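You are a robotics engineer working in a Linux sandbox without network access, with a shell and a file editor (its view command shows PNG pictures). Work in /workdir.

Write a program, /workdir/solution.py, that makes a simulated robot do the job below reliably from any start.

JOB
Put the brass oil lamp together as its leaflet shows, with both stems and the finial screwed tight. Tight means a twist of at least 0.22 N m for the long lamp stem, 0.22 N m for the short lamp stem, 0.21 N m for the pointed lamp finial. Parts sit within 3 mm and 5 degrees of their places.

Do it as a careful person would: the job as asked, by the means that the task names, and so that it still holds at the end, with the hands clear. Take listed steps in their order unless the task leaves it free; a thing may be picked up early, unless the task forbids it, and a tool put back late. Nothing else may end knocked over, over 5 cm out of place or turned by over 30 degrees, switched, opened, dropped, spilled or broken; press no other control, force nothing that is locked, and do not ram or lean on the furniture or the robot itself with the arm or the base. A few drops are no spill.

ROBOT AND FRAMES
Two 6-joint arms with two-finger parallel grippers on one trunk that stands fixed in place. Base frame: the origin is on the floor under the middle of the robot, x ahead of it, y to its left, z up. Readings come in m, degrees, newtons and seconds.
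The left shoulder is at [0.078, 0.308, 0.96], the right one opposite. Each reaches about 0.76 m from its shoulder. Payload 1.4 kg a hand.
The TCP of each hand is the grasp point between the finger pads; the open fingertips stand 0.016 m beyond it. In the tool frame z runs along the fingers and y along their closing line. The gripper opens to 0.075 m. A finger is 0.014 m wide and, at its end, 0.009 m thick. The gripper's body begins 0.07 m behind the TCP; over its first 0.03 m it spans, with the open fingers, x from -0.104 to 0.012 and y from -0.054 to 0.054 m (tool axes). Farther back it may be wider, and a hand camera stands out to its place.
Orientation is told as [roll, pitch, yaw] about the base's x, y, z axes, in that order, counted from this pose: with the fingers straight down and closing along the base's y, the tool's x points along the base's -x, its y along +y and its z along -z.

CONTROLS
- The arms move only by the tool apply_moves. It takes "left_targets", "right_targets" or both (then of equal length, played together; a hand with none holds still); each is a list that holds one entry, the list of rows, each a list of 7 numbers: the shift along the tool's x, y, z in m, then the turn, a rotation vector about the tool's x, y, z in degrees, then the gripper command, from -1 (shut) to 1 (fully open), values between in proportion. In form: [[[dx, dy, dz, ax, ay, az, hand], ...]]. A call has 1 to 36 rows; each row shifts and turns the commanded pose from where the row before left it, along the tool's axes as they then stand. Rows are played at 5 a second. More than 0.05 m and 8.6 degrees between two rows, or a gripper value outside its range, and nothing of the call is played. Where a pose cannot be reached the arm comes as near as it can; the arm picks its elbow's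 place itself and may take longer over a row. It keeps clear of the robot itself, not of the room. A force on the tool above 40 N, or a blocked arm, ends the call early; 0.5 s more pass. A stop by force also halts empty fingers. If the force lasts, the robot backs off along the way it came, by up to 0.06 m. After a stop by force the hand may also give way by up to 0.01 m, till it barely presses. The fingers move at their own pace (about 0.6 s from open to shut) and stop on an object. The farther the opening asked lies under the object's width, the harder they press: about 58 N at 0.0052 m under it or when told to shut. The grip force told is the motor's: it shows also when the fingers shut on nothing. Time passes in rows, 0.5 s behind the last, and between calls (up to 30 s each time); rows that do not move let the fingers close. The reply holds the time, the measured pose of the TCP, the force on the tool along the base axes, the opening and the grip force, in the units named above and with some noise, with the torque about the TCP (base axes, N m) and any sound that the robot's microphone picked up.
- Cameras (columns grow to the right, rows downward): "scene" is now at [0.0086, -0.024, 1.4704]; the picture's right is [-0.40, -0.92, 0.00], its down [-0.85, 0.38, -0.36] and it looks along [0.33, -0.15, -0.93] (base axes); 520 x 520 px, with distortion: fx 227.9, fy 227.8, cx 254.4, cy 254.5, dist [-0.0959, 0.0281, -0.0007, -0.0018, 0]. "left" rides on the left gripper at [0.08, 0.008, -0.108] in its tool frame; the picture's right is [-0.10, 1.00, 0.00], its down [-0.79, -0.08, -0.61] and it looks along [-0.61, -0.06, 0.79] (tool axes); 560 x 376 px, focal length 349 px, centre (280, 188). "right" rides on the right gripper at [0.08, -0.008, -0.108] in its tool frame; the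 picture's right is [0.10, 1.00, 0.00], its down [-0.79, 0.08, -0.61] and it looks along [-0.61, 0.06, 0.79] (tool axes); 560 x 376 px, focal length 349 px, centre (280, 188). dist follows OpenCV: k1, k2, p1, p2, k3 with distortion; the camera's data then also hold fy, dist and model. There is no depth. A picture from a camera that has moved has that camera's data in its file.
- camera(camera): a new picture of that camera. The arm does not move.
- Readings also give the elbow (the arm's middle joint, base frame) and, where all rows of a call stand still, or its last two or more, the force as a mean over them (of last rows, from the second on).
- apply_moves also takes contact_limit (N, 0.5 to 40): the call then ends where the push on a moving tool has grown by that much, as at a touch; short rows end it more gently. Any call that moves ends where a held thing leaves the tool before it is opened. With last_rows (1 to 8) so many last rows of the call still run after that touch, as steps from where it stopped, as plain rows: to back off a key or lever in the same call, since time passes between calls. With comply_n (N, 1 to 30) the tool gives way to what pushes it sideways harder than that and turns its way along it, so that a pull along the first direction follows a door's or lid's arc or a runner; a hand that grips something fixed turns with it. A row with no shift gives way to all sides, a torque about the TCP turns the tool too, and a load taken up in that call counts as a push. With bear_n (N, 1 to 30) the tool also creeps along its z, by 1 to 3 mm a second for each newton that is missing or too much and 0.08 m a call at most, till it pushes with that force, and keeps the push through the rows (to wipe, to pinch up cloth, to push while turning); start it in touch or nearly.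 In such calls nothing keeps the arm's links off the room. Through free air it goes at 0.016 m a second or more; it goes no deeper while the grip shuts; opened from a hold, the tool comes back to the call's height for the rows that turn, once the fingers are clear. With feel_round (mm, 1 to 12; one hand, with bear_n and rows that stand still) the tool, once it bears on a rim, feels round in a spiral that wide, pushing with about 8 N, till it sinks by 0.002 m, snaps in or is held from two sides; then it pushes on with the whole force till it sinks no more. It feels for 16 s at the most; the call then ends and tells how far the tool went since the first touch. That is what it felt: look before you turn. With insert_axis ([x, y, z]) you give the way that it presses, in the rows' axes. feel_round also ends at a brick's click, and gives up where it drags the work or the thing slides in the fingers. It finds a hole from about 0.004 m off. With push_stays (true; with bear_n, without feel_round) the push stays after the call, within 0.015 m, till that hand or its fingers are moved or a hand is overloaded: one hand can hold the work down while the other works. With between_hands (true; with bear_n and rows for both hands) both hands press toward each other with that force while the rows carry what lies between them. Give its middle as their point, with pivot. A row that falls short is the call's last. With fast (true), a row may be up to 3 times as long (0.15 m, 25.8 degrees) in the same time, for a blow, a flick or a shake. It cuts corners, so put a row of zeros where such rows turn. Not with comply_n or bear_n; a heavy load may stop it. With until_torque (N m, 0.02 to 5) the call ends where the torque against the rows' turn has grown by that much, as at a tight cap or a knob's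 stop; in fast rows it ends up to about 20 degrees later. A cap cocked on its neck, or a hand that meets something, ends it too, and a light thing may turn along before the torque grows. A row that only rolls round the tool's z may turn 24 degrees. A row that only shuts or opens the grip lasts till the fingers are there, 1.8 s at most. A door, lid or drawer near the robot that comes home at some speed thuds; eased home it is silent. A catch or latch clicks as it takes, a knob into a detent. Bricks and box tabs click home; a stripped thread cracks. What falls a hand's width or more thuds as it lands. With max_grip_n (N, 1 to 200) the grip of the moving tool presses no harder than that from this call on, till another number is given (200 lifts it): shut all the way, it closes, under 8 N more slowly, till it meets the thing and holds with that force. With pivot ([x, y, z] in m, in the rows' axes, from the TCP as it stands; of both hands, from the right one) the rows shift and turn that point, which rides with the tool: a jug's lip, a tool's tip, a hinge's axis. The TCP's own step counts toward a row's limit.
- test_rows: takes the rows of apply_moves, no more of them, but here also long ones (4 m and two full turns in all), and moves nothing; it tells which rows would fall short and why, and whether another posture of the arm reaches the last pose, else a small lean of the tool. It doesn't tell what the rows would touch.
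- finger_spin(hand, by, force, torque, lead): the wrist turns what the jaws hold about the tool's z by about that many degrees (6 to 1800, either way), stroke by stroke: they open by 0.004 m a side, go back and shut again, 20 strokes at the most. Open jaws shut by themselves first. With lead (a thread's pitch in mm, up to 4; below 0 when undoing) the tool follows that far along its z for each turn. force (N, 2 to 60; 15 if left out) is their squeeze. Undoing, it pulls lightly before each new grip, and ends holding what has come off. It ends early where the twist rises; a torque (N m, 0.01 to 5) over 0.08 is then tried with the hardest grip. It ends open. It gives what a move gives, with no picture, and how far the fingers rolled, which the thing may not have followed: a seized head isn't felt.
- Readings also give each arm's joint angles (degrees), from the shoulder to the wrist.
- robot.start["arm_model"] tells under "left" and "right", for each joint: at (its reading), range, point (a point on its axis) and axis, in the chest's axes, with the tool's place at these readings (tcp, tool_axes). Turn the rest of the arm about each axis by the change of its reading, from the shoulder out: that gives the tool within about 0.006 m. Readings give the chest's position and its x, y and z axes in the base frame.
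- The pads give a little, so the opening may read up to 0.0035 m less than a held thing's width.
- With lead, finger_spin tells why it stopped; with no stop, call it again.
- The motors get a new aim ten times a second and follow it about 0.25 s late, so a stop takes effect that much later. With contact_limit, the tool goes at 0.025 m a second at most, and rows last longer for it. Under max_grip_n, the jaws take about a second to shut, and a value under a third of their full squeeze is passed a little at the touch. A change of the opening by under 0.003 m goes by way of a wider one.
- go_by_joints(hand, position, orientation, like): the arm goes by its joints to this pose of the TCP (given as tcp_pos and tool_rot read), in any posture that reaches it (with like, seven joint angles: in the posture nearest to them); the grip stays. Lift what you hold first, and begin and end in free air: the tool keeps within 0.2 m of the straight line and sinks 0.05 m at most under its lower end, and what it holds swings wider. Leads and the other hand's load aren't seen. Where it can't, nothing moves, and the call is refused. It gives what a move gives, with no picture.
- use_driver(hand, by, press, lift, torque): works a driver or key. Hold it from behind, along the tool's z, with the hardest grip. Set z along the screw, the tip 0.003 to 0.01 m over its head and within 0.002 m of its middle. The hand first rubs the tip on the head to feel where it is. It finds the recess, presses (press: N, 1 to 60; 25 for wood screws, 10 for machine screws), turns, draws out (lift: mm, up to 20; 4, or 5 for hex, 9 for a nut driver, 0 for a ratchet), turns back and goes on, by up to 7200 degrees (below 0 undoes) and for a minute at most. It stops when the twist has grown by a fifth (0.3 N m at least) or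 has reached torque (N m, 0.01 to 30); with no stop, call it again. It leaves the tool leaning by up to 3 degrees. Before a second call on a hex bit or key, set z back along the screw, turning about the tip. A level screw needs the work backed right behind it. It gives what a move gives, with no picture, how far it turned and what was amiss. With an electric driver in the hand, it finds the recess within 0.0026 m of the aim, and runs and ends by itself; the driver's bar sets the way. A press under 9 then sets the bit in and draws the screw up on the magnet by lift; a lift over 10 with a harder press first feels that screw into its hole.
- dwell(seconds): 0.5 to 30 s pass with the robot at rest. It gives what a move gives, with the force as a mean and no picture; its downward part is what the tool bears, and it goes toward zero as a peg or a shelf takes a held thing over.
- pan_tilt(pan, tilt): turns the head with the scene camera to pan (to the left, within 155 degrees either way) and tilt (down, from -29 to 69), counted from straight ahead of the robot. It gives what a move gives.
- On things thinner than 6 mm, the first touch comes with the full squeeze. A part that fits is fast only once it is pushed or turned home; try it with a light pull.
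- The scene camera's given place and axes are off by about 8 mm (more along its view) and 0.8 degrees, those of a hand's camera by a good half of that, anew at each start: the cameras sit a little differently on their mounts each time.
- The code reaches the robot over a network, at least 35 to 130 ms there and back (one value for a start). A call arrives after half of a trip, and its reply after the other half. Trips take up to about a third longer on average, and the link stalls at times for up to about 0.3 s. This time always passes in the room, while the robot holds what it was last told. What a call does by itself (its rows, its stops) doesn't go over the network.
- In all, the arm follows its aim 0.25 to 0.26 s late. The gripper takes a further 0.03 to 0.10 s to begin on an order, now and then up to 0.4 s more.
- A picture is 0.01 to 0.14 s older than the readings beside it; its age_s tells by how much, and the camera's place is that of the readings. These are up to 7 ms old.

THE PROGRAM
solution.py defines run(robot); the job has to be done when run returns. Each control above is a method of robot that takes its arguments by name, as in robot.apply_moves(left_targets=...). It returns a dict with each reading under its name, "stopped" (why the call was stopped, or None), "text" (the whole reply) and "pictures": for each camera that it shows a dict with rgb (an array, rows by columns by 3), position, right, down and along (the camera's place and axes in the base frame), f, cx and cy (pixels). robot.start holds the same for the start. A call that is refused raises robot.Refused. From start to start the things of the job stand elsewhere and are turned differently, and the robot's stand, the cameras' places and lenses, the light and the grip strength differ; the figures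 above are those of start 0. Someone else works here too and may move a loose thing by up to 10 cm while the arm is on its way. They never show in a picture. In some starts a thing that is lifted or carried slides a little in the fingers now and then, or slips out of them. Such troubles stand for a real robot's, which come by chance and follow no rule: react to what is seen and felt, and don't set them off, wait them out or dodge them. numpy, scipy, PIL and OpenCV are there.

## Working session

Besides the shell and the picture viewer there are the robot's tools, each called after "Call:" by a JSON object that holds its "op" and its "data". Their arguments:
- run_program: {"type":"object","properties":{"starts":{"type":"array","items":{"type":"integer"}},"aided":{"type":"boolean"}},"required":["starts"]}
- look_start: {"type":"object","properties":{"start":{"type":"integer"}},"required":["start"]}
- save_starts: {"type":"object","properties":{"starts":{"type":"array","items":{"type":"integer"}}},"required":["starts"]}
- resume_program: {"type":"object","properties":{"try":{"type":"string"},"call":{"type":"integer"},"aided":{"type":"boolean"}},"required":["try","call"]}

Start 0 reads:
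time_s: 0.0
left_tcp_pos: [0.285, 0.4248, 0.9524]
left_tool_rot: [0.4, 0.0, 0.3]
left_force: [0.6, 0.7, 1.3]
left_moment: [-0.01, 0.01, 0.03]
left_opening: 0.0748
left_grasp_force: 0.0
left_joint angles: [-24.7, 5.5, 0.0, 105.1, 69.2, 90.4, -24.4]
left_elbow: [0.0995, 0.3192, 1.222]
right_tcp_pos: [0.2299, -0.4934, 0.9892]
right_tool_rot: [-0.5, 0.2, -0.3]
right_force: [0.2, -0.6, -0.6]
right_moment: [0.0, 0.03, 0.0]
right_opening: 0.075
right_grasp_force: 0.0
right_joint angles: [-41.9, 3.4, 0.0, 99.1, 77.3, 90.5, -41.5]
right_elbow: [0.086, -0.3229, 1.2214]
chest position: [0.0001, 0.0001, 0.9599]
chest axes: [[1.0, 0.0, 0.0], [0.0, 1.0, 0.0], [0.0, 0.0, 1.0]]
head pan, tilt: [-23.7, 68.8]
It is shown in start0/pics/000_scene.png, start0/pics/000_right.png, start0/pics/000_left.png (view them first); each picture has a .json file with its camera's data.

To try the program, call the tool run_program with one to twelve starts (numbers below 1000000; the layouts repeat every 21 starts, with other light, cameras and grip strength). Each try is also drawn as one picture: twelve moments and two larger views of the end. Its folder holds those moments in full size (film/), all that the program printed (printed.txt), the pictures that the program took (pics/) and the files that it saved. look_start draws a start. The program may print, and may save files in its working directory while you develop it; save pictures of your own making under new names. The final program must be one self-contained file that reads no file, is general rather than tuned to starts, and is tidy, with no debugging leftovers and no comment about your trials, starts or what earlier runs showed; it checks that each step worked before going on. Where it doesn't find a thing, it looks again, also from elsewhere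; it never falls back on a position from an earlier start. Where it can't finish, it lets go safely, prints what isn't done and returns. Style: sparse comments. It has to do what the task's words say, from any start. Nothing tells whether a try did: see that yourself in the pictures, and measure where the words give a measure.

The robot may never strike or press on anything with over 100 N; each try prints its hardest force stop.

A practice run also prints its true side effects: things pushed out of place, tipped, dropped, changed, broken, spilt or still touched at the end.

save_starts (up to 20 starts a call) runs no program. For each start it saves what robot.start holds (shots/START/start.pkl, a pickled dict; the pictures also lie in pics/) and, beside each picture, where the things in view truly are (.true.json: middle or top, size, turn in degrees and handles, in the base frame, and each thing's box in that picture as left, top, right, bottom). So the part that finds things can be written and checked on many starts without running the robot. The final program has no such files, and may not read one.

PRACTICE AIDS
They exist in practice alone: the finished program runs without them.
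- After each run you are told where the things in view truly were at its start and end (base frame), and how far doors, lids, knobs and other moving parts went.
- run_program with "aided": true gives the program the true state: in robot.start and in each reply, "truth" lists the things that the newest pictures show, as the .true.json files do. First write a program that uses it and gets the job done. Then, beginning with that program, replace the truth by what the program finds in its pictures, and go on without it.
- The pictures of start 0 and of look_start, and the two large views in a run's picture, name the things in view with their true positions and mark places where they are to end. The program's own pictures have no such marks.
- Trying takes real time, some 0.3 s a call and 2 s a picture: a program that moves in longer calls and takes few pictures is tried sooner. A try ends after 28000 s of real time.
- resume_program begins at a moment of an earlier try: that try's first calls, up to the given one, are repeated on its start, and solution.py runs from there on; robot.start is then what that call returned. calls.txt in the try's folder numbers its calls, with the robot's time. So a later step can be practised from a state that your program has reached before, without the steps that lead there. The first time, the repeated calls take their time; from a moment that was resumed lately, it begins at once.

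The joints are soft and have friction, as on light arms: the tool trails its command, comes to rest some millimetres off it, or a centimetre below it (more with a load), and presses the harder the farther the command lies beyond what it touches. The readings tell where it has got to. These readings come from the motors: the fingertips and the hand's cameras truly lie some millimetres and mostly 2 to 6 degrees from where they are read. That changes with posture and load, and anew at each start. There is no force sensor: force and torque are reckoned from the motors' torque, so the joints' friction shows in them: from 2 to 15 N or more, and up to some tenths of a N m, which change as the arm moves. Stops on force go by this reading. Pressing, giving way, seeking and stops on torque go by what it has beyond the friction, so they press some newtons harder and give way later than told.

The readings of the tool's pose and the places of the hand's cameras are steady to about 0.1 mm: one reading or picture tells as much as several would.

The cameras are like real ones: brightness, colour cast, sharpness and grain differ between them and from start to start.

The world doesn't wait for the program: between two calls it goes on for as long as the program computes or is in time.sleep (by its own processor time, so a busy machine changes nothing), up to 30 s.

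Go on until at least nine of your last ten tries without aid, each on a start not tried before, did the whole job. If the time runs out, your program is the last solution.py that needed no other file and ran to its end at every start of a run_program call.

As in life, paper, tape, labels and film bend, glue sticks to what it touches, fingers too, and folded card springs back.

```bash
cd /workdir; ls -laR . | head -50; nproc; free -g; python3 -c "import cv2, scipy, numpy; print(cv2.__version__, scipy.__version__, numpy.__version__)"; for f in start0/pics/*.json; do echo $f; cat $f; echo; done
```

```text
.:
total 16
drwxr-xr-x  4 agent agent 4096 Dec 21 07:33 .
drwxr-xr-x 22 root  root  4096 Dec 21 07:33 ..
drwxr-xr-x  2 agent agent 4096 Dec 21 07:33 pics
drwxr-xr-x  3 agent agent 4096 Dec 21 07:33 start0

./pics:
total 8
drwxr-xr-x 2 agent agent 4096 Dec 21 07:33 .
drwxr-xr-x 4 agent agent 4096 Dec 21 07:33 ..

./start0:
total 12
drwxr-xr-x 3 agent agent 4096 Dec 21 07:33 .
drwxr-xr-x 4 agent agent 4096 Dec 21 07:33 ..
drwxr-xr-x 2 agent agent 4096 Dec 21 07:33 pics

./start0/pics:
total 792
drwxr-xr-x 2 agent agent   4096 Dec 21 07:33 .
drwxr-xr-x 3 agent agent   4096 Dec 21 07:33 ..
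-rw-r--r-- 1 agent agent    199 Jan  1  1970 000_left.json
-rw-r--r-- 1 agent agent 211051 Jan  1  1970 000_left.png
-rw-r--r-- 1 agent agent    197 Jan  1  1970 000_right.json
-rw-r--r-- 1 agent agent 223148 Jan  1  1970 000_right.png
-rw-r--r-- 1 agent agent    277 Jan  1  1970 000_scene.json
-rw-r--r-- 1 agent agent 349826 Jan  1  1970 000_scene.png
2
               total        used        free      shared  buff/cache   available
Mem:               3           0           3           0           0           3
Swap:              0           0           0
4.12.0 1.16.1 2.3.5
start0/pics/000_left.json
{"position": [0.2051, 0.4311, 1.0606], "right": [0.0927, 0.9956, 0.0091], "down": [0.7873, -0.0789, 0.6115], "along": [0.6096, -0.0495, -0.7912], "f": 349.2, "cx": 280.0, "cy": 188.0, "age_s": 0.016}
start0/pics/000_right.json
{"position": [0.1504, -0.4994, 1.097], "right": [-0.0919, 0.9957, -0.0075], "down": [0.7895, 0.0774, 0.6089], "along": [0.6068, 0.05, -0.7932], "f": 349.2, "cx": 280.0, "cy": 188.0, "age_s": 0.022}
start0/pics/000_scene.json
{"position": [0.0086, -0.024, 1.4704], "right": [-0.4023, -0.9155, 0.0], "down": [-0.8533, 0.375, -0.3624], "along": [0.3317, -0.1458, -0.932], "f": 227.9, "cx": 254.4, "cy": 254.5, "fy": 227.8, "dist": [-0.0959, 0.0281, -0.0007, -0.0018, 0], "model": "radial", "age_s": 0.043}
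```

View /workdir/start0/pics/000_scene.png

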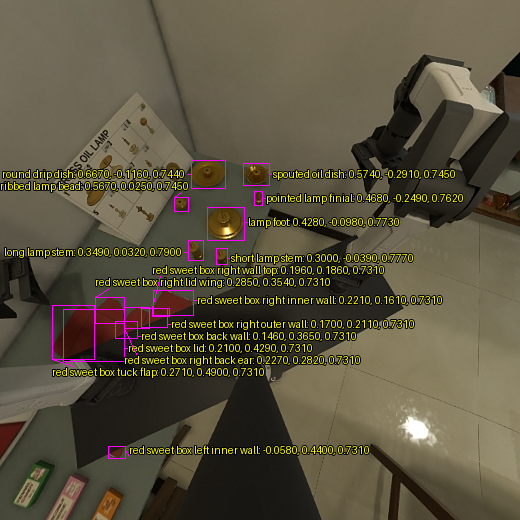

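View /workdir/start0/pics/000_right.png

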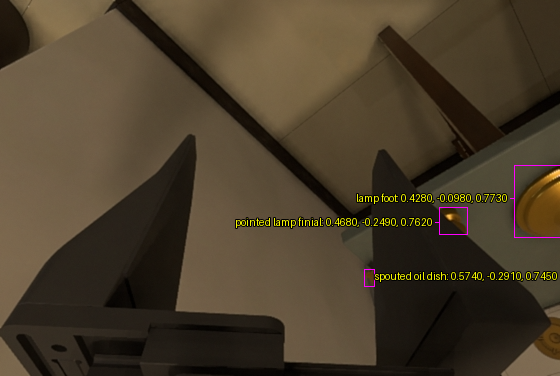

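View /workdir/start0/pics/000_left.png

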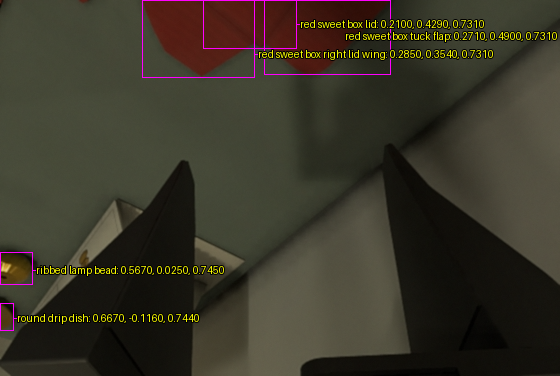

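Call:
{"op": "save_starts", "data": {"starts": [0,1,2,3,4,5,6,7,8,9,10,11,12,13,14,15,16,17,18,19]}}

```text
shots/0: start.pkl, pics/000_scene.true.json, pics/000_right.true.json, pics/000_left.true.json
shots/1: start.pkl, pics/000_scene.true.json, pics/000_right.true.json, pics/000_left.true.json
shots/2: start.pkl, pics/000_scene.true.json, pics/000_right.true.json, pics/000_left.true.json
shots/3: start.pkl, pics/000_scene.true.json, pics/000_right.true.json, pics/000_left.true.json
shots/4: start.pkl, pics/000_scene.true.json, pics/000_right.true.json, pics/000_left.true.json
shots/5: start.pkl, pics/000_scene.true.json, pics/000_right.true.json, pics/000_left.true.json
shots/6: start.pkl, pics/000_scene.true.json, pics/000_right.true.json, pics/000_left.true.json
shots/7: start.pkl, pics/000_scene.true.json, pics/000_right.true.json, pics/000_left.true.json
shots/8: start.pkl, pics/000_scene.true.json, pics/000_right.true.json, pics/000_left.true.json
shots/9: start.pkl, pics/000_scene.true.json, pics/000_right.true.json, pics/000_left.true.json
shots/10: start.pkl, pics/000_scene.true.json, pics/000_right.true.json, pics/000_left.true.json
shots/11: start.pkl, pics/000_scene.true.json, pics/000_right.true.json, pics/000_left.true.json
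shots/12: start.pkl, pics/000_scene.true.json, pics/000_right.true.json, pics/000_left.true.json
shots/13: start.pkl, pics/000_scene.true.json, pics/000_right.true.json, pics/000_left.true.json
shots/14: start.pkl, pics/000_scene.true.json, pics/000_right.true.json, pics/000_left.true.json
shots/15: start.pkl, pics/000_scene.true.json, pics/000_right.true.json, pics/000_left.true.json
shots/16: start.pkl, pics/000_scene.true.json, pics/000_right.true.json, pics/000_left.true.json
shots/17: start.pkl, pics/000_scene.true.json, pics/000_right.true.json, pics/000_left.true.json
shots/18: start.pkl, pics/000_scene.true.json, pics/000_right.true.json, pics/000_left.true.json
shots/19: start.pkl, pics/000_scene.true.json, pics/000_right.true.json, pics/000_left.true.json
```

```bash
cd /workdir; ls -R shots/0; cat shots/0/pics/000_scene.true.json; echo; python3 -c "
import pickle,pprint
d=pickle.load(open('shots/0/start.pkl','rb'))
for k,v in d.items():
    if k=='pictures':
        for c,p in v.items(): print(c,{a:(b.shape if hasattr(b,'shape') and b.ndim>1 else b) for a,b in p.items()})
    else: print(k,':',v)
"
```

```text
shots/0:
pics
start.pkl

shots/0/pics:
000_left.json
000_left.png
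000_left.true.json
000_right.json
000_right.png
000_right.true.json
000_scene.json
000_scene.png
000_scene.true.json
{"time_s": 0.0, "things": [{"name": "lamp foot", "centre": [0.428, -0.098, 0.773], "size": [0.132, 0.132, 0.086], "yaw": -47.0, "tilt": 0, "foot_top_z": [0.73, 0.816], "box": [207, 207, 244, 240]}, {"name": "round drip dish", "centre": [0.667, -0.116, 0.744], "size": [0.136, 0.136, 0.028], "yaw": -44.0, "tilt": 0, "foot_top_z": [0.73, 0.758], "box": [191, 160, 225, 188]}, {"name": "ribbed lamp bead", "centre": [0.567, 0.025, 0.745], "size": [0.05, 0.05, 0.03], "yaw": 0.0, "tilt": 0, "foot_top_z": [0.73, 0.76], "box": [174, 197, 188, 211]}, {"name": "spouted oil dish", "centre": [0.574, -0.291, 0.745], "size": [0.105, 0.101, 0.03], "yaw": -67.0, "tilt": 0, "foot_top_z": [0.73, 0.76], "box": [243, 163, 269, 185]}, {"name": "long lamp stem", "centre": [0.349, 0.032, 0.79], "size": [0.034, 0.034, 0.12], "yaw": 133.0, "tilt": 0, "foot_top_z": [0.73, 0.85], "box": [188, 240, 203, 260]}, {"name": "short lamp stem", "centre": [0.3, -0.039, 0.777], "size": [0.034, 0.034, 0.094], "yaw": -137.0, "tilt": 0, "foot_top_z": [0.73, 0.824], "box": [216, 248, 227, 264]}, {"name": "pointed lamp finial", "centre": [0.468, -0.249, 0.762], "size": [0.032, 0.032, 0.064], "yaw": 125.0, "tilt": 0, "foot_top_z": [0.73, 0.794], "box": [254, 191, 262, 205]}, {"name": "red sweet box tuck flap", "centre": [0.271, 0.49, 0.731], "handles": [[0.285, 0.505, 0.731]], "moves": "turns", "axis": [0.71, -0.71, 0.0], "pivot": [0.25, 0.469, 0.731], "now": -0.0, "shut_open": [90.0, 0.0], "box": [52, 305, 94, 359]}, {"name": "red sweet box lid", "centre": [0.21, 0.429, 0.731], "moves": "turns", "axis": [0.71, -0.71, 0.0], "pivot": [0.169, 0.388, 0.731], "now": -0.0, "shut_open": [90.0, 0.0], "box":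 [63, 309, 124, 361]}, {"name": "red sweet box right lid wing", "centre": [0.285, 0.354, 0.731], "handles": [[0.31, 0.346, 0.731]], "moves": "turns", "axis": [-0.71, -0.71, 0.0], "pivot": [0.266, 0.37, 0.731], "now": 0.0, "shut_open": [90.0, 0.0], "box": [95, 297, 124, 323]}, {"name": "red sweet box back wall", "centre": [0.146, 0.365, 0.731], "moves": "turns", "axis": [0.71, -0.71, 0.0], "pivot": [0.123, 0.342, 0.731], "now": -0.0, "shut_open": [90.0, 0.0], "box": [115, 321, 137, 338]}, {"name": "red sweet box right back ear", "centre": [0.227, 0.282, 0.731], "handles": [[0.239, 0.265, 0.731]], "moves": "turns", "axis": [-0.71, -0.71, 0.0], "pivot": [0.21, 0.302, 0.731], "now": 0.0, "shut_open": [90.0, 0.0], "box": [124, 307, 149, 328]}, {"name": "red sweet box right outer wall", "centre": [0.17, 0.211, 0.731], "moves": "turns", "axis": [-0.71, -0.71, 0.0], "pivot": [0.147, 0.235, 0.731], "now": -0.0, "shut_open": [90.0, 0.0], "box": [141, 308, 167, 327]}, {"name": "red sweet box right wall top", "centre": [0.196, 0.186, 0.731], "moves": "turns", "axis": [-0.71, -0.71, 0.0], "pivot": [0.193, 0.189, 0.731], "now": 0.0, "shut_open": [90.0, 0.0], "box": [152, 308, 169, 316]}, {"name": "red sweet box right inner wall", "centre": [0.221, 0.161, 0.731], "handles": [[0.238, 0.144, 0.731]], "moves": "turns", "axis": [-0.71, -0.71, 0.0], "pivot": [0.198, 0.184, 0.731], "now": 0.0, "shut_open": [90.0, 0.0], "box": [153, 290, 193, 315]}, {"name": "red sweet box left inner wall", "centre": [-0.058, 0.44, 0.731], "handles": [[-0.075, 0.457, 0.731]], "moves": "turns", "axis": [0.71, 0.71, 0.0], "pivot": [-0.035, 0.417, 0.731], "now": 0.0, "shut_open": [90.0, 0.0], "box": [108, 446, 125, 458]}]}
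stopped : None
text : time_s: 0.0
left_tcp_pos: [0.285, 0.4248, 0.9524]
left_tool_rot: [0.4, 0.0, 0.3]
left_force: [0.6, 0.7, 1.3]
left_moment: [-0.01, 0.01, 0.03]
left_opening: 0.0748
left_grasp_force: 0.0
left_joint angles: [-24.7, 5.5, 0.0, 105.1, 69.2, 90.4, -24.4]
left_elbow: [0.0995, 0.3192, 1.222]
right_tcp_pos: [0.2299, -0.4934, 0.9892]
right_tool_rot: [-0.5, 0.2, -0.3]
right_force: [0.2, -0.6, -0.6]
right_moment: [0.0, 0.03, 0.0]
right_opening: 0.075
right_grasp_force: 0.0
right_joint angles: [-41.9, 3.4, 0.0, 99.1, 77.3, 90.5, -41.5]
right_elbow: [0.086, -0.3229, 1.2214]
chest position: [0.0001, 0.0001, 0.9599]
chest axes: [[1.0, 0.0, 0.0], [0.0, 1.0, 0.0], [0.0, 0.0, 1.0]]
head pan, tilt: [-23.7, 68.8]
time_s : 0.0
left_tcp_pos : [0.285, 0.4248, 0.9524]
left_tool_rot : [0.4, 0.0, 0.3]
left_force : [0.6, 0.7, 1.3]
left_moment : [-0.01, 0.01, 0.03]
left_opening : 0.0748
left_grasp_force : 0.0
left_joint angles : [-24.7, 5.5, 0.0, 105.1, 69.2, 90.4, -24.4]
left_elbow : [0.0995, 0.3192, 1.222]
right_tcp_pos : [0.2299, -0.4934, 0.9892]
right_tool_rot : [-0.5, 0.2, -0.3]
right_force : [0.2, -0.6, -0.6]
right_moment : [0.0, 0.03, 0.0]
right_opening : 0.075
right_grasp_force : 0.0
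right_joint angles : [-41.9, 3.4, 0.0, 99.1, 77.3, 90.5, -41.5]
right_elbow : [0.086, -0.3229, 1.2214]
chest position : [0.0001, 0.0001, 0.9599]
chest axes : [[1.0, 0.0, 0.0], [0.0, 1.0, 0.0], [0.0, 0.0, 1.0]]
head pan, tilt : [-23.7, 68.8]
scene {'position': array([ 0.0086, -0.024 ,  1.4704]), 'right': array([-0.4023, -0.9155,  0.    ]), 'down': array([-0.8533,  0.375 , -0.3624]), 'along': array([ 0.3317, -0.1458, -0.932 ]), 'f': 227.9, 'cx': 254.4, 'cy': 254.5, 'fy': 227.8, 'dist': array([-0.0959,  0.0281, -0.0007, -0.0018,  0.    ]), 'model': 'radial', 'age_s': 0.043, 'rgb': (520, 520, 3)}
right {'position': array([ 0.1504, -0.4994,  1.097 ]), 'right': array([-0.0919,  0.9957, -0.0075]), 'down': array([0.7895, 0.0774, 0.6089]), 'along': array([ 0.6068,  0.05  , -0.7932]), 'f': 349.2, 'cx': 280.0, 'cy': 188.0, 'age_s': 0.022, 'rgb': (376, 560, 3)}
left {'position': array([0.2051, 0.4311, 1.0606]), 'right': array([0.0927, 0.9956, 0.0091]), 'down': array([ 0.7873, -0.0789,  0.6115]), 'along': array([ 0.6096, -0.0495, -0.7912]), 'f': 349.2, 'cx': 280.0, 'cy': 188.0, 'age_s': 0.016, 'rgb': (376, 560, 3)}
arm_model : {'left': {'at': [-24.65, 5.49, 0.0, 105.08, 69.21, 90.39, -24.39], 'range': [[-148.0, 173.0], [-88.0, 118.0], [0.0, 0.0], [2.0, 175.0], [-88.0, 88.0], [2.0, 178.0], [-118.0, 118.0]], 'point': [[0.06, 0.3, -0.0409], [0.0782, 0.3083, 0.0], [0.0782, 0.3083, 0.0], [0.1012, 0.3189, 0.2628], [0.3288, 0.4233, 0.2329], [0.3649, 0.44, 0.159], [0.3291, 0.4237, 0.1236]], 'axis': [[0.0, 0.0, -1.0], [-0.4171, 0.9089, 0.0], [0.0, 0.0, 0.0], [-0.4171, 0.9089, 0.0], [-0.4171, 0.9089, 0.0], [0.9088, 0.4171, 0.0038], [-0.0006, -0.0077, 1.0]], 'slides': [False, False, False, False, False, False, False], 'tcp': [0.2851, 0.4246, -0.0075], 'tool_axes': [[-1.0, -0.0046, -0.0007], [-0.0046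, 1.0, 0.0077], [0.0006, 0.0077, -1.0]]}, 'right': {'at': [-41.86, 3.35, 0.0, 99.08, 77.34, 90.49, -41.55], 'range': [[-148.0, 173.0], [-88.0, 118.0], [0.0, 0.0], [2.0, 175.0], [-88.0, 88.0], [2.0, 178.0], [-118.0, 118.0]], 'point': [[0.06, -0.3, -0.0409], [0.0749, -0.3133, 0.0], [0.0749, -0.3133, 0.0], [0.0864, -0.3236, 0.2635], [0.2742, -0.4919, 0.2694], [0.3038, -0.5185, 0.1955], [0.2743, -0.4924, 0.1601]], 'axis': [[0.0, 0.0, 1.0], [0.6673, 0.7448, 0.0], [0.0, 0.0, 0.0], [0.6673, 0.7448, 0.0], [0.6673, 0.7448, 0.0], [-0.7447, 0.6673, -0.0039], [-0.0029, -0.009, -1.0]], 'slides': [False, False, False, False, False, False, False], 'tcp': [0.2299, -0.4934, 0.0292], 'tool_axes': [[-1.0, 0.0055, 0.0028], [0.0055, 0.9999, -0.009], [-0.0029, -0.009, -1.0]]}}
```

Call:
{"op": "save_starts", "data": {"starts": [20]}}

```text
shots/20: start.pkl, pics/000_scene.true.json, pics/000_right.true.json, pics/000_left.true.json
```

```bash
cd /workdir; mkdir -p dev; cat > dev/sheet.py <<'E'
import pickle, numpy as np, cv2, json
ims=[]
for s in range(21):
    d=pickle.load(open(f'shots/{s}/start.pkl','rb'))
    im=d['pictures']['scene']['rgb'][:,:,::-1].copy()
    cv2.putText(im,str(s),(5,25),0,0.9,(0,255,255),2)
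    ims.append(im)
    t=json.load(open(f'shots/{s}/pics/000_scene.true.json'))['things']
    print(s, d['head pan, tilt'], d['chest position'], d['left_tcp_pos'], d['right_tcp_pos'], im.shape)
    for x in t:
        if 'lamp' in x['name'] or 'dish' in x['name']: print('    ',x['name'],x['centre'],x['size'],x['yaw'],x['tilt'],x['foot_top_z'])
    print('    other:',sorted(set(' '.join(x['name'].split()[:3]) for x in t if not('lamp' in x['name'] or 'dish' in x['name']))))
for k in range(4):
    sub=ims[k*6:k*6+6]
    while len(sub)<6: sub.append(np.zeros_like(ims[0]))
    cv2.imwrite(f'dev/sheet{k}.png',np.vstack([np.hstack(sub[:3]),np.hstack(sub[3:])]))
E
python3 dev/sheet.py
```

```text
0 [-23.7, 68.8] [0.0001, 0.0001, 0.9599] [0.285, 0.4248, 0.9524] [0.2299, -0.4934, 0.9892] (520, 520, 3)
     lamp foot [0.428, -0.098, 0.773] [0.132, 0.132, 0.086] -47.0 0 [0.73, 0.816]
     round drip dish [0.667, -0.116, 0.744] [0.136, 0.136, 0.028] -44.0 0 [0.73, 0.758]
     ribbed lamp bead [0.567, 0.025, 0.745] [0.05, 0.05, 0.03] 0.0 0 [0.73, 0.76]
     spouted oil dish [0.574, -0.291, 0.745] [0.105, 0.101, 0.03] -67.0 0 [0.73, 0.76]
     long lamp stem [0.349, 0.032, 0.79] [0.034, 0.034, 0.12] 133.0 0 [0.73, 0.85]
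     short lamp stem [0.3, -0.039, 0.777] [0.034, 0.034, 0.094] -137.0 0 [0.73, 0.824]
     pointed lamp finial [0.468, -0.249, 0.762] [0.032, 0.032, 0.064] 125.0 0 [0.73, 0.794]
    other: ['red sweet box']
1 [-0.3, 53.4] [0.0, -0.0001, 0.9601] [0.2834, 0.428, 0.954] [0.3181, -0.2342, 0.9551] (520, 520, 3)
     lamp foot [0.491, -0.172, 0.773] [0.132, 0.132, 0.086] 48.0 0 [0.73, 0.816]
     round drip dish [0.726, -0.169, 0.744] [0.136, 0.136, 0.028] -42.0 0 [0.73, 0.758]
     ribbed lamp bead [0.605, -0.008, 0.745] [0.05, 0.05, 0.03] 180.0 0 [0.73, 0.76]
     spouted oil dish [0.608, -0.314, 0.745] [0.105, 0.101, 0.03] 56.0 0 [0.73, 0.76]
     long lamp stem [0.332, -0.028, 0.79] [0.034, 0.034, 0.12] 131.0 0 [0.73, 0.85]
     short lamp stem [0.506, 0.046, 0.777] [0.034, 0.034, 0.094] -4.0 0 [0.73, 0.824]
     pointed lamp finial [0.391, 0.013, 0.762] [0.032, 0.032, 0.064] -16.0 0 [0.73, 0.794]
    other: ['fennel candy box', 'red sweet box']
2 [-20.0, 64.3] [-0.0, -0.0001, 0.9601] [0.3059, 0.1318, 1.004] [0.3209, -0.5309, 0.9555] (520, 520, 3)
     lamp foot [0.422, -0.088, 0.773] [0.132, 0.132, 0.086] -65.0 0 [0.73, 0.816]
     round drip dish [0.684, -0.139, 0.744] [0.136, 0.136, 0.028] 27.0 0 [0.73, 0.758]
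     ribbed lamp bead [0.485, 0.064, 0.745] [0.05, 0.05, 0.03] -74.0 0 [0.73, 0.76]
     spouted oil dish [0.507, -0.258, 0.745] [0.105, 0.101, 0.03] -19.0 0 [0.73, 0.76]
     long lamp stem [0.532, -0.016, 0.79] [0.034, 0.034, 0.12] 154.0 0 [0.73, 0.85]
     short lamp stem [0.276, -0.026, 0.777] [0.034, 0.034, 0.094] -75.0 0 [0.73, 0.824]
     pointed lamp finial [0.329, 0.068, 0.762] [0.032, 0.032, 0.064] 130.0 0 [0.73, 0.794]
    other: ['leaflet', 'red sweet box']
3 [-10.3, 53.8] [-0.0, -0.0001, 0.96] [0.2694, 0.4475, 1.0123] [0.3125, -0.5398, 0.9547] (520, 520, 3)
     lamp foot [0.496, -0.139, 0.773] [0.132, 0.132, 0.086] 76.0 0 [0.73, 0.816]
     round drip dish [0.704, -0.073, 0.744] [0.136, 0.136, 0.028] -54.0 0 [0.73, 0.758]
     ribbed lamp bead [0.451, 0.11, 0.745] [0.05, 0.05, 0.03] -81.0 0 [0.73, 0.76]
     spouted oil dish [0.638, -0.271, 0.745] [0.105, 0.101, 0.03] -163.0 0 [0.73, 0.76]
     long lamp stem [0.317, 0.035, 0.79] [0.034, 0.034, 0.12] -1.0 0 [0.73, 0.85]
     short lamp stem [0.419, 0.033, 0.777] [0.034, 0.034, 0.094] -122.0 0 [0.73, 0.824]
     pointed lamp finial [0.564, -0.012, 0.762] [0.032, 0.032, 0.064] 107.0 0 [0.73, 0.794]
    other: ['red sweet box']
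4 [-12.6, 61.0] [-0.0001, 0.0001, 0.9599] [0.2862, 0.4228, 1.0011] [0.3598, -0.2745, 0.9554] (520, 520, 3)
     lamp foot [0.493, -0.2, 0.773] [0.132, 0.132, 0.086] 108.0 0 [0.73, 0.816]
     round drip dish [0.745, -0.214, 0.744] [0.136, 0.136, 0.028] -122.0 0 [0.73, 0.758]
     ribbed lamp bead [0.642, -0.108, 0.745] [0.05, 0.05, 0.03] -170.0 0 [0.73, 0.76]
     spouted oil dish [0.614, -0.328, 0.745] [0.105, 0.101, 0.03] -19.0 0 [0.73, 0.76]
     long lamp stem [0.39, 0.08, 0.79] [0.034, 0.034, 0.12] 121.0 0 [0.73, 0.85]
     short lamp stem [0.461, 0.061, 0.777] [0.034, 0.034, 0.094] 175.0 0 [0.73, 0.824]
     pointed lamp finial [0.483, -0.033, 0.762] [0.032, 0.032, 0.064] 119.0 0 [0.73, 0.794]
    other: ['red sweet box']
5 [-6.2, 61.9] [-0.0, 0.0001, 0.9601] [0.2812, 0.4285, 0.9887] [0.3641, -0.2482, 0.9551] (520, 520, 3)
     lamp foot [0.467, -0.174, 0.773] [0.132, 0.132, 0.086] -124.0 0 [0.73, 0.816]
     round drip dish [0.632, -0.098, 0.744] [0.136, 0.136, 0.028] -39.0 0 [0.73, 0.758]
     ribbed lamp bead [0.463, 0.127, 0.745] [0.05, 0.05, 0.03] -98.0 0 [0.73, 0.76]
     spouted oil dish [0.56, -0.306, 0.745] [0.105, 0.101, 0.03] -48.0 0 [0.73, 0.76]
     long lamp stem [0.339, -0.134, 0.79] [0.034, 0.034, 0.12] -125.0 0 [0.73, 0.85]
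     short lamp stem [0.453, -0.016, 0.777] [0.034, 0.034, 0.094] 73.0 0 [0.73, 0.824]
     pointed lamp finial [0.538, 0.005, 0.762] [0.032, 0.032, 0.064] -133.0 0 [0.73, 0.794]
    other: ['red sweet box']
6 [-7.0, 59.7] [0.0, 0.0, 0.96] [0.2652, 0.0694, 0.9981] [0.2975, -0.1519, 1.0123] (520, 520, 3)
     lamp foot [0.483, -0.103, 0.773] [0.132, 0.132, 0.086] -126.0 0 [0.73, 0.816]
     round drip dish [0.671, -0.162, 0.744] [0.136, 0.136, 0.028] -50.0 0 [0.73, 0.758]
     ribbed lamp bead [0.494, 0.088, 0.745] [0.05, 0.05, 0.03] -156.0 0 [0.73, 0.76]
     spouted oil dish [0.578, -0.305, 0.745] [0.105, 0.101, 0.03] -77.0 0 [0.73, 0.76]
     long lamp stem [0.307, -0.054, 0.79] [0.034, 0.034, 0.12] 43.0 0 [0.73, 0.85]
     short lamp stem [0.418, -0.002, 0.777] [0.034, 0.034, 0.094] 156.0 0 [0.73, 0.824]
     pointed lamp finial [0.343, -0.128, 0.762] [0.032, 0.032, 0.064] -64.0 0 [0.73, 0.794]
    other: ['red sweet box']
7 [8.0, 56.7] [0.0, -0.0001, 0.96] [0.3218, 0.2837, 1.022] [0.2951, -0.4071, 0.9995] (520, 520, 3)
     lamp foot [0.467, 0.007, 0.773] [0.132, 0.132, 0.086] -45.0 0 [0.73, 0.816]
     round drip dish [0.655, -0.037, 0.744] [0.136, 0.136, 0.028] -43.0 0 [0.73, 0.758]
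     ribbed lamp bead [0.357, 0.224, 0.745] [0.05, 0.05, 0.03] -21.0 0 [0.73, 0.76]
     spouted oil dish [0.533, -0.145, 0.745] [0.105, 0.101, 0.03] -2.0 0 [0.73, 0.76]
     long lamp stem [0.34, 0.024, 0.79] [0.034, 0.034, 0.12] -28.0 0 [0.73, 0.85]
     short lamp stem [0.548, 0.116, 0.777] [0.034, 0.034, 0.094] -85.0 0 [0.73, 0.824]
     pointed lamp finial [0.43, 0.271, 0.762] [0.032, 0.032, 0.064] 147.0 0 [0.73, 0.794]
    other: ['leaflet', 'red sweet box']
8 [-9.1, 68.8] [-0.0001, -0.0001, 0.9598] [0.3147, 0.1143, 0.9542] [0.3205, -0.5315, 0.954] (520, 520, 3)
     lamp foot [0.484, -0.108, 0.773] [0.132, 0.132, 0.086] -64.0 0 [0.73, 0.816]
     round drip dish [0.676, -0.035, 0.744] [0.136, 0.136, 0.028] -133.0 0 [0.73, 0.758]
     ribbed lamp bead [0.597, 0.086, 0.745] [0.05, 0.05, 0.03] -28.0 0 [0.73, 0.76]
     spouted oil dish [0.613, -0.219, 0.745] [0.105, 0.101, 0.03] 37.0 0 [0.73, 0.76]
     long lamp stem [0.298, 0.011, 0.79] [0.034, 0.034, 0.12] -11.0 0 [0.73, 0.85]
     short lamp stem [0.39, 0.006, 0.777] [0.034, 0.034, 0.094] 105.0 0 [0.73, 0.824]
     pointed lamp finial [0.349, 0.058, 0.762] [0.032, 0.032, 0.064] 77.0 0 [0.73, 0.794]
    other: ['red sweet box']
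9 [-1.7, 53.4] [-0.0, -0.0, 0.96] [0.2668, 0.064, 0.9854] [0.2315, -0.4916, 0.9942] (520, 520, 3)
     lamp foot [0.464, -0.186, 0.773] [0.132, 0.132, 0.086] 45.0 0 [0.73, 0.816]
     round drip dish [0.694, -0.151, 0.744] [0.136, 0.136, 0.028] 80.0 0 [0.73, 0.758]
     ribbed lamp bead [0.504, -0.048, 0.745] [0.05, 0.05, 0.03] -64.0 0 [0.73, 0.76]
     spouted oil dish [0.576, -0.291, 0.745] [0.105, 0.101, 0.03] -60.0 0 [0.73, 0.76]
     long lamp stem [0.44, 0.113, 0.79] [0.034, 0.034, 0.12] -11.0 0 [0.73, 0.85]
     short lamp stem [0.379, -0.05, 0.777] [0.034, 0.034, 0.094] -163.0 0 [0.73, 0.824]
     pointed lamp finial [0.559, -0.092, 0.762] [0.032, 0.032, 0.064] -28.0 0 [0.73, 0.794]
    other: ['red sweet box']
10 [-5.7, 57.8] [-0.0002, 0.0001, 0.96] [0.3233, 0.0902, 0.9552] [0.323, -0.2274, 1.0056] (520, 520, 3)
     lamp foot [0.466, -0.058, 0.773] [0.132, 0.132, 0.086] -47.0 0 [0.73, 0.816]
     round drip dish [0.649, -0.115, 0.744] [0.136, 0.136, 0.028] -33.0 0 [0.73, 0.758]
     ribbed lamp bead [0.367, -0.131, 0.745] [0.05, 0.05, 0.03] 29.0 0 [0.73, 0.76]
     spouted oil dish [0.613, -0.302, 0.745] [0.105, 0.101, 0.03] 43.0 0 [0.73, 0.76]
     long lamp stem [0.562, -0.212, 0.79] [0.034, 0.034, 0.12] 26.0 0 [0.73, 0.85]
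     short lamp stem [0.414, 0.113, 0.777] [0.034, 0.034, 0.094] 42.0 0 [0.73, 0.824]
     pointed lamp finial [0.39, 0.027, 0.762] [0.032, 0.032, 0.064] -80.0 0 [0.73, 0.794]
    other: ['leaflet', 'red sweet box']
11 [8.2, 61.3] [0.0002, -0.0001, 0.9598] [0.357, 0.1716, 0.9555] [0.2679, -0.4495, 0.9927] (520, 520, 3)
     lamp foot [0.459, -0.011, 0.773] [0.132, 0.132, 0.086] -179.0 0 [0.73, 0.816]
     round drip dish [0.732, -0.054, 0.744] [0.136, 0.136, 0.028] -46.0 0 [0.73, 0.758]
     ribbed lamp bead [0.362, 0.094, 0.745] [0.05, 0.05, 0.03] 30.0 0 [0.73, 0.76]
     spouted oil dish [0.638, -0.168, 0.745] [0.105, 0.101, 0.03] -148.0 0 [0.73, 0.76]
     long lamp stem [0.503, 0.208, 0.79] [0.034, 0.034, 0.12] -178.0 0 [0.73, 0.85]
     short lamp stem [0.583, 0.125, 0.777] [0.034, 0.034, 0.094] -22.0 0 [0.73, 0.824]
     pointed lamp finial [0.512, -0.157, 0.762] [0.032, 0.032, 0.064] -39.0 0 [0.73, 0.794]
    other: ['leaflet', 'red sweet box']
12 [-19.4, 59.9] [-0.0001, -0.0, 0.96] [0.3178, 0.1047, 0.9807] [0.3015, -0.5545, 0.9558] (520, 520, 3)
     lamp foot [0.485, -0.175, 0.773] [0.132, 0.132, 0.086] -41.0 0 [0.73, 0.816]
     round drip dish [0.692, -0.136, 0.744] [0.136, 0.136, 0.028] 49.0 0 [0.73, 0.758]
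     ribbed lamp bead [0.402, 0.071, 0.745] [0.05, 0.05, 0.03] -141.0 0 [0.73, 0.76]
     spouted oil dish [0.588, -0.293, 0.745] [0.105, 0.101, 0.03] -24.0 0 [0.73, 0.76]
     long lamp stem [0.338, 0.02, 0.79] [0.034, 0.034, 0.12] 7.0 0 [0.73, 0.85]
     short lamp stem [0.357, -0.082, 0.777] [0.034, 0.034, 0.094] -122.0 0 [0.73, 0.824]
     pointed lamp finial [0.539, 0.008, 0.762] [0.032, 0.032, 0.064] 101.0 0 [0.73, 0.794]
    other: ['red sweet box']
13 [-7.1, 57.8] [-0.0002, 0.0001, 0.9599] [0.3151, 0.1159, 0.9808] [0.3371, -0.2053, 0.9554] (520, 520, 3)
     lamp foot [0.496, -0.141, 0.773] [0.132, 0.132, 0.086] 7.0 0 [0.73, 0.816]
     round drip dish [0.714, -0.104, 0.744] [0.136, 0.136, 0.028] -47.0 0 [0.73, 0.758]
     ribbed lamp bead [0.543, 0.047, 0.745] [0.05, 0.05, 0.03] -147.0 0 [0.73, 0.76]
     spouted oil dish [0.63, -0.251, 0.745] [0.105, 0.101, 0.03] -127.0 0 [0.73, 0.76]
     long lamp stem [0.489, 0.12, 0.79] [0.034, 0.034, 0.12] -50.0 0 [0.73, 0.85]
     short lamp stem [0.371, -0.002, 0.777] [0.034, 0.034, 0.094] -43.0 0 [0.73, 0.824]
     pointed lamp finial [0.581, -0.019, 0.762] [0.032, 0.032, 0.064] 78.0 0 [0.73, 0.794]
    other: ['red sweet box']
14 [-22.9, 54.9] [-0.0, -0.0, 0.9601] [0.3122, 0.1204, 0.9995] [0.2496, -0.4763, 0.9832] (520, 520, 3)
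     lamp foot [0.529, -0.156, 0.773] [0.132, 0.132, 0.086] -29.0 0 [0.73, 0.816]
     round drip dish [0.765, -0.137, 0.744] [0.136, 0.136, 0.028] -147.0 0 [0.73, 0.758]
     ribbed lamp bead [0.566, 0.047, 0.745] [0.05, 0.05, 0.03] 50.0 0 [0.73, 0.76]
     spouted oil dish [0.643, -0.274, 0.745] [0.105, 0.101, 0.03] -56.0 0 [0.73, 0.76]
     long lamp stem [0.347, 0.007, 0.79] [0.034, 0.034, 0.12] -160.0 0 [0.73, 0.85]
     short lamp stem [0.453, -0.006, 0.777] [0.034, 0.034, 0.094] -37.0 0 [0.73, 0.824]
     pointed lamp finial [0.426, 0.094, 0.762] [0.032, 0.032, 0.064] 119.0 0 [0.73, 0.794]
    other: ['red sweet box']
15 [-7.0, 56.8] [-0.0, 0.0001, 0.96] [0.2671, 0.0567, 0.9557] [0.3582, -0.2637, 0.9555] (520, 520, 3)
     lamp foot [0.554, -0.174, 0.773] [0.132, 0.132, 0.086] 70.0 0 [0.73, 0.816]
     round drip dish [0.779, -0.136, 0.744] [0.136, 0.136, 0.028] -44.0 0 [0.73, 0.758]
     ribbed lamp bead [0.372, -0.032, 0.745] [0.05, 0.05, 0.03] 54.0 0 [0.73, 0.76]
     spouted oil dish [0.713, -0.29, 0.745] [0.105, 0.101, 0.03] -35.0 0 [0.73, 0.76]
     long lamp stem [0.438, 0.087, 0.79] [0.034, 0.034, 0.12] -92.0 0 [0.73, 0.85]
     short lamp stem [0.708, -0.033, 0.777] [0.034, 0.034, 0.094] -72.0 0 [0.73, 0.824]
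     pointed lamp finial [0.466, -0.053, 0.762] [0.032, 0.032, 0.064] 121.0 0 [0.73, 0.794]
    other: ['red sweet box']
16 [-15.3, 51.5] [-0.0001, 0.0001, 0.9598] [0.2691, 0.4474, 0.9729] [0.2508, -0.4738, 0.9767] (520, 520, 3)
     lamp foot [0.507, -0.104, 0.773] [0.132, 0.132, 0.086] -45.0 0 [0.73, 0.816]
     round drip dish [0.714, -0.149, 0.744] [0.136, 0.136, 0.028] -52.0 0 [0.73, 0.758]
     ribbed lamp bead [0.36, 0.089, 0.745] [0.05, 0.05, 0.03] 25.0 0 [0.73, 0.76]
     spouted oil dish [0.612, -0.265, 0.745] [0.105, 0.101, 0.03] 38.0 0 [0.73, 0.76]
     long lamp stem [0.562, 0.035, 0.79] [0.034, 0.034, 0.12] -39.0 0 [0.73, 0.85]
     short lamp stem [0.517, 0.146, 0.777] [0.034, 0.034, 0.094] -102.0 0 [0.73, 0.824]
     pointed lamp finial [0.356, -0.056, 0.762] [0.032, 0.032, 0.064] -170.0 0 [0.73, 0.794]
    other: ['red sweet box']
17 [-3.5, 61.0] [-0.0, 0.0001, 0.96] [0.3102, 0.123, 0.9545] [0.2996, -0.5555, 0.9547] (520, 520, 3)
     lamp foot [0.502, -0.17, 0.773] [0.132, 0.132, 0.086] -45.0 0 [0.73, 0.816]
     round drip dish [0.7, -0.127, 0.744] [0.136, 0.136, 0.028] -42.0 0 [0.73, 0.758]
     ribbed lamp bead [0.566, 0.011, 0.745] [0.05, 0.05, 0.03] 35.0 0 [0.73, 0.76]
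     spouted oil dish [0.576, -0.294, 0.745] [0.105, 0.101, 0.03] -46.0 0 [0.73, 0.76]
     long lamp stem [0.31, 0.003, 0.79] [0.034, 0.034, 0.12] -16.0 0 [0.73, 0.85]
     short lamp stem [0.444, -0.261, 0.777] [0.034, 0.034, 0.094] -11.0 0 [0.73, 0.824]
     pointed lamp finial [0.404, 0.053, 0.762] [0.032, 0.032, 0.064] 124.0 0 [0.73, 0.794]
    other: ['red sweet box']
18 [-0.6, 58.8] [-0.0001, -0.0001, 0.96] [0.3458, 0.1941, 0.9551] [0.3063, -0.1328, 0.9807] (520, 520, 3)
     lamp foot [0.416, 0.135, 0.773] [0.132, 0.132, 0.086] 41.0 0 [0.73, 0.816]
     round drip dish [0.65, -0.126, 0.744] [0.136, 0.136, 0.028] -37.0 0 [0.73, 0.758]
     ribbed lamp bead [0.555, -0.034, 0.745] [0.05, 0.05, 0.03] 133.0 0 [0.73, 0.76]
     spouted oil dish [0.546, -0.261, 0.745] [0.105, 0.101, 0.03] 48.0 0 [0.73, 0.76]
     long lamp stem [0.381, -0.002, 0.79] [0.034, 0.034, 0.12] 108.0 0 [0.73, 0.85]
     short lamp stem [0.515, 0.044, 0.777] [0.034, 0.034, 0.094] -56.0 0 [0.73, 0.824]
     pointed lamp finial [0.423, -0.061, 0.762] [0.032, 0.032, 0.064] 0.0 0 [0.73, 0.794]
    other: ['leaflet', 'red sweet box']
19 [-5.5, 59.4] [-0.0001, -0.0001, 0.9598] [0.2888, 0.4156, 0.9838] [0.3127, -0.2411, 1.0108] (520, 520, 3)
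     lamp foot [0.464, -0.146, 0.773] [0.132, 0.132, 0.086] 146.0 0 [0.73, 0.816]
     round drip dish [0.666, -0.175, 0.744] [0.136, 0.136, 0.028] -133.0 0 [0.73, 0.758]
     ribbed lamp bead [0.362, -0.039, 0.745] [0.05, 0.05, 0.03] 124.0 0 [0.73, 0.76]
     spouted oil dish [0.574, -0.294, 0.745] [0.105, 0.101, 0.03] 51.0 0 [0.73, 0.76]
     long lamp stem [0.434, 0.006, 0.79] [0.034, 0.034, 0.12] 165.0 0 [0.73, 0.85]
     short lamp stem [0.397, 0.085, 0.777] [0.034, 0.034, 0.094] -155.0 0 [0.73, 0.824]
     pointed lamp finial [0.314, -0.11, 0.762] [0.032, 0.032, 0.064] -134.0 0 [0.73, 0.794]
    other: ['red sweet box']
20 [-20.8, 60.2] [-0.0, 0.0, 0.9599] [0.2901, 0.415, 0.9771] [0.3306, -0.2806, 0.955] (520, 520, 3)
     lamp foot [0.397, -0.186, 0.773] [0.132, 0.132, 0.086] 87.0 0 [0.73, 0.816]
     round drip dish [0.592, -0.327, 0.744] [0.136, 0.136, 0.028] -83.0 0 [0.73, 0.758]
     ribbed lamp bead [0.401, -0.033, 0.745] [0.05, 0.05, 0.03] 177.0 0 [0.73, 0.76]
     spouted oil dish [0.414, -0.355, 0.745] [0.105, 0.101, 0.03] 53.0 0 [0.73, 0.76]
     long lamp stem [0.61, -0.178, 0.79] [0.034, 0.034, 0.12] 167.0 0 [0.73, 0.85]
     short lamp stem [0.529, -0.08, 0.777] [0.034, 0.034, 0.094] -128.0 0 [0.73, 0.824]
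     pointed lamp finial [0.52, 0.074, 0.762] [0.032, 0.032, 0.064] -44.0 0 [0.73, 0.794]
    other: ['red sweet box']
```

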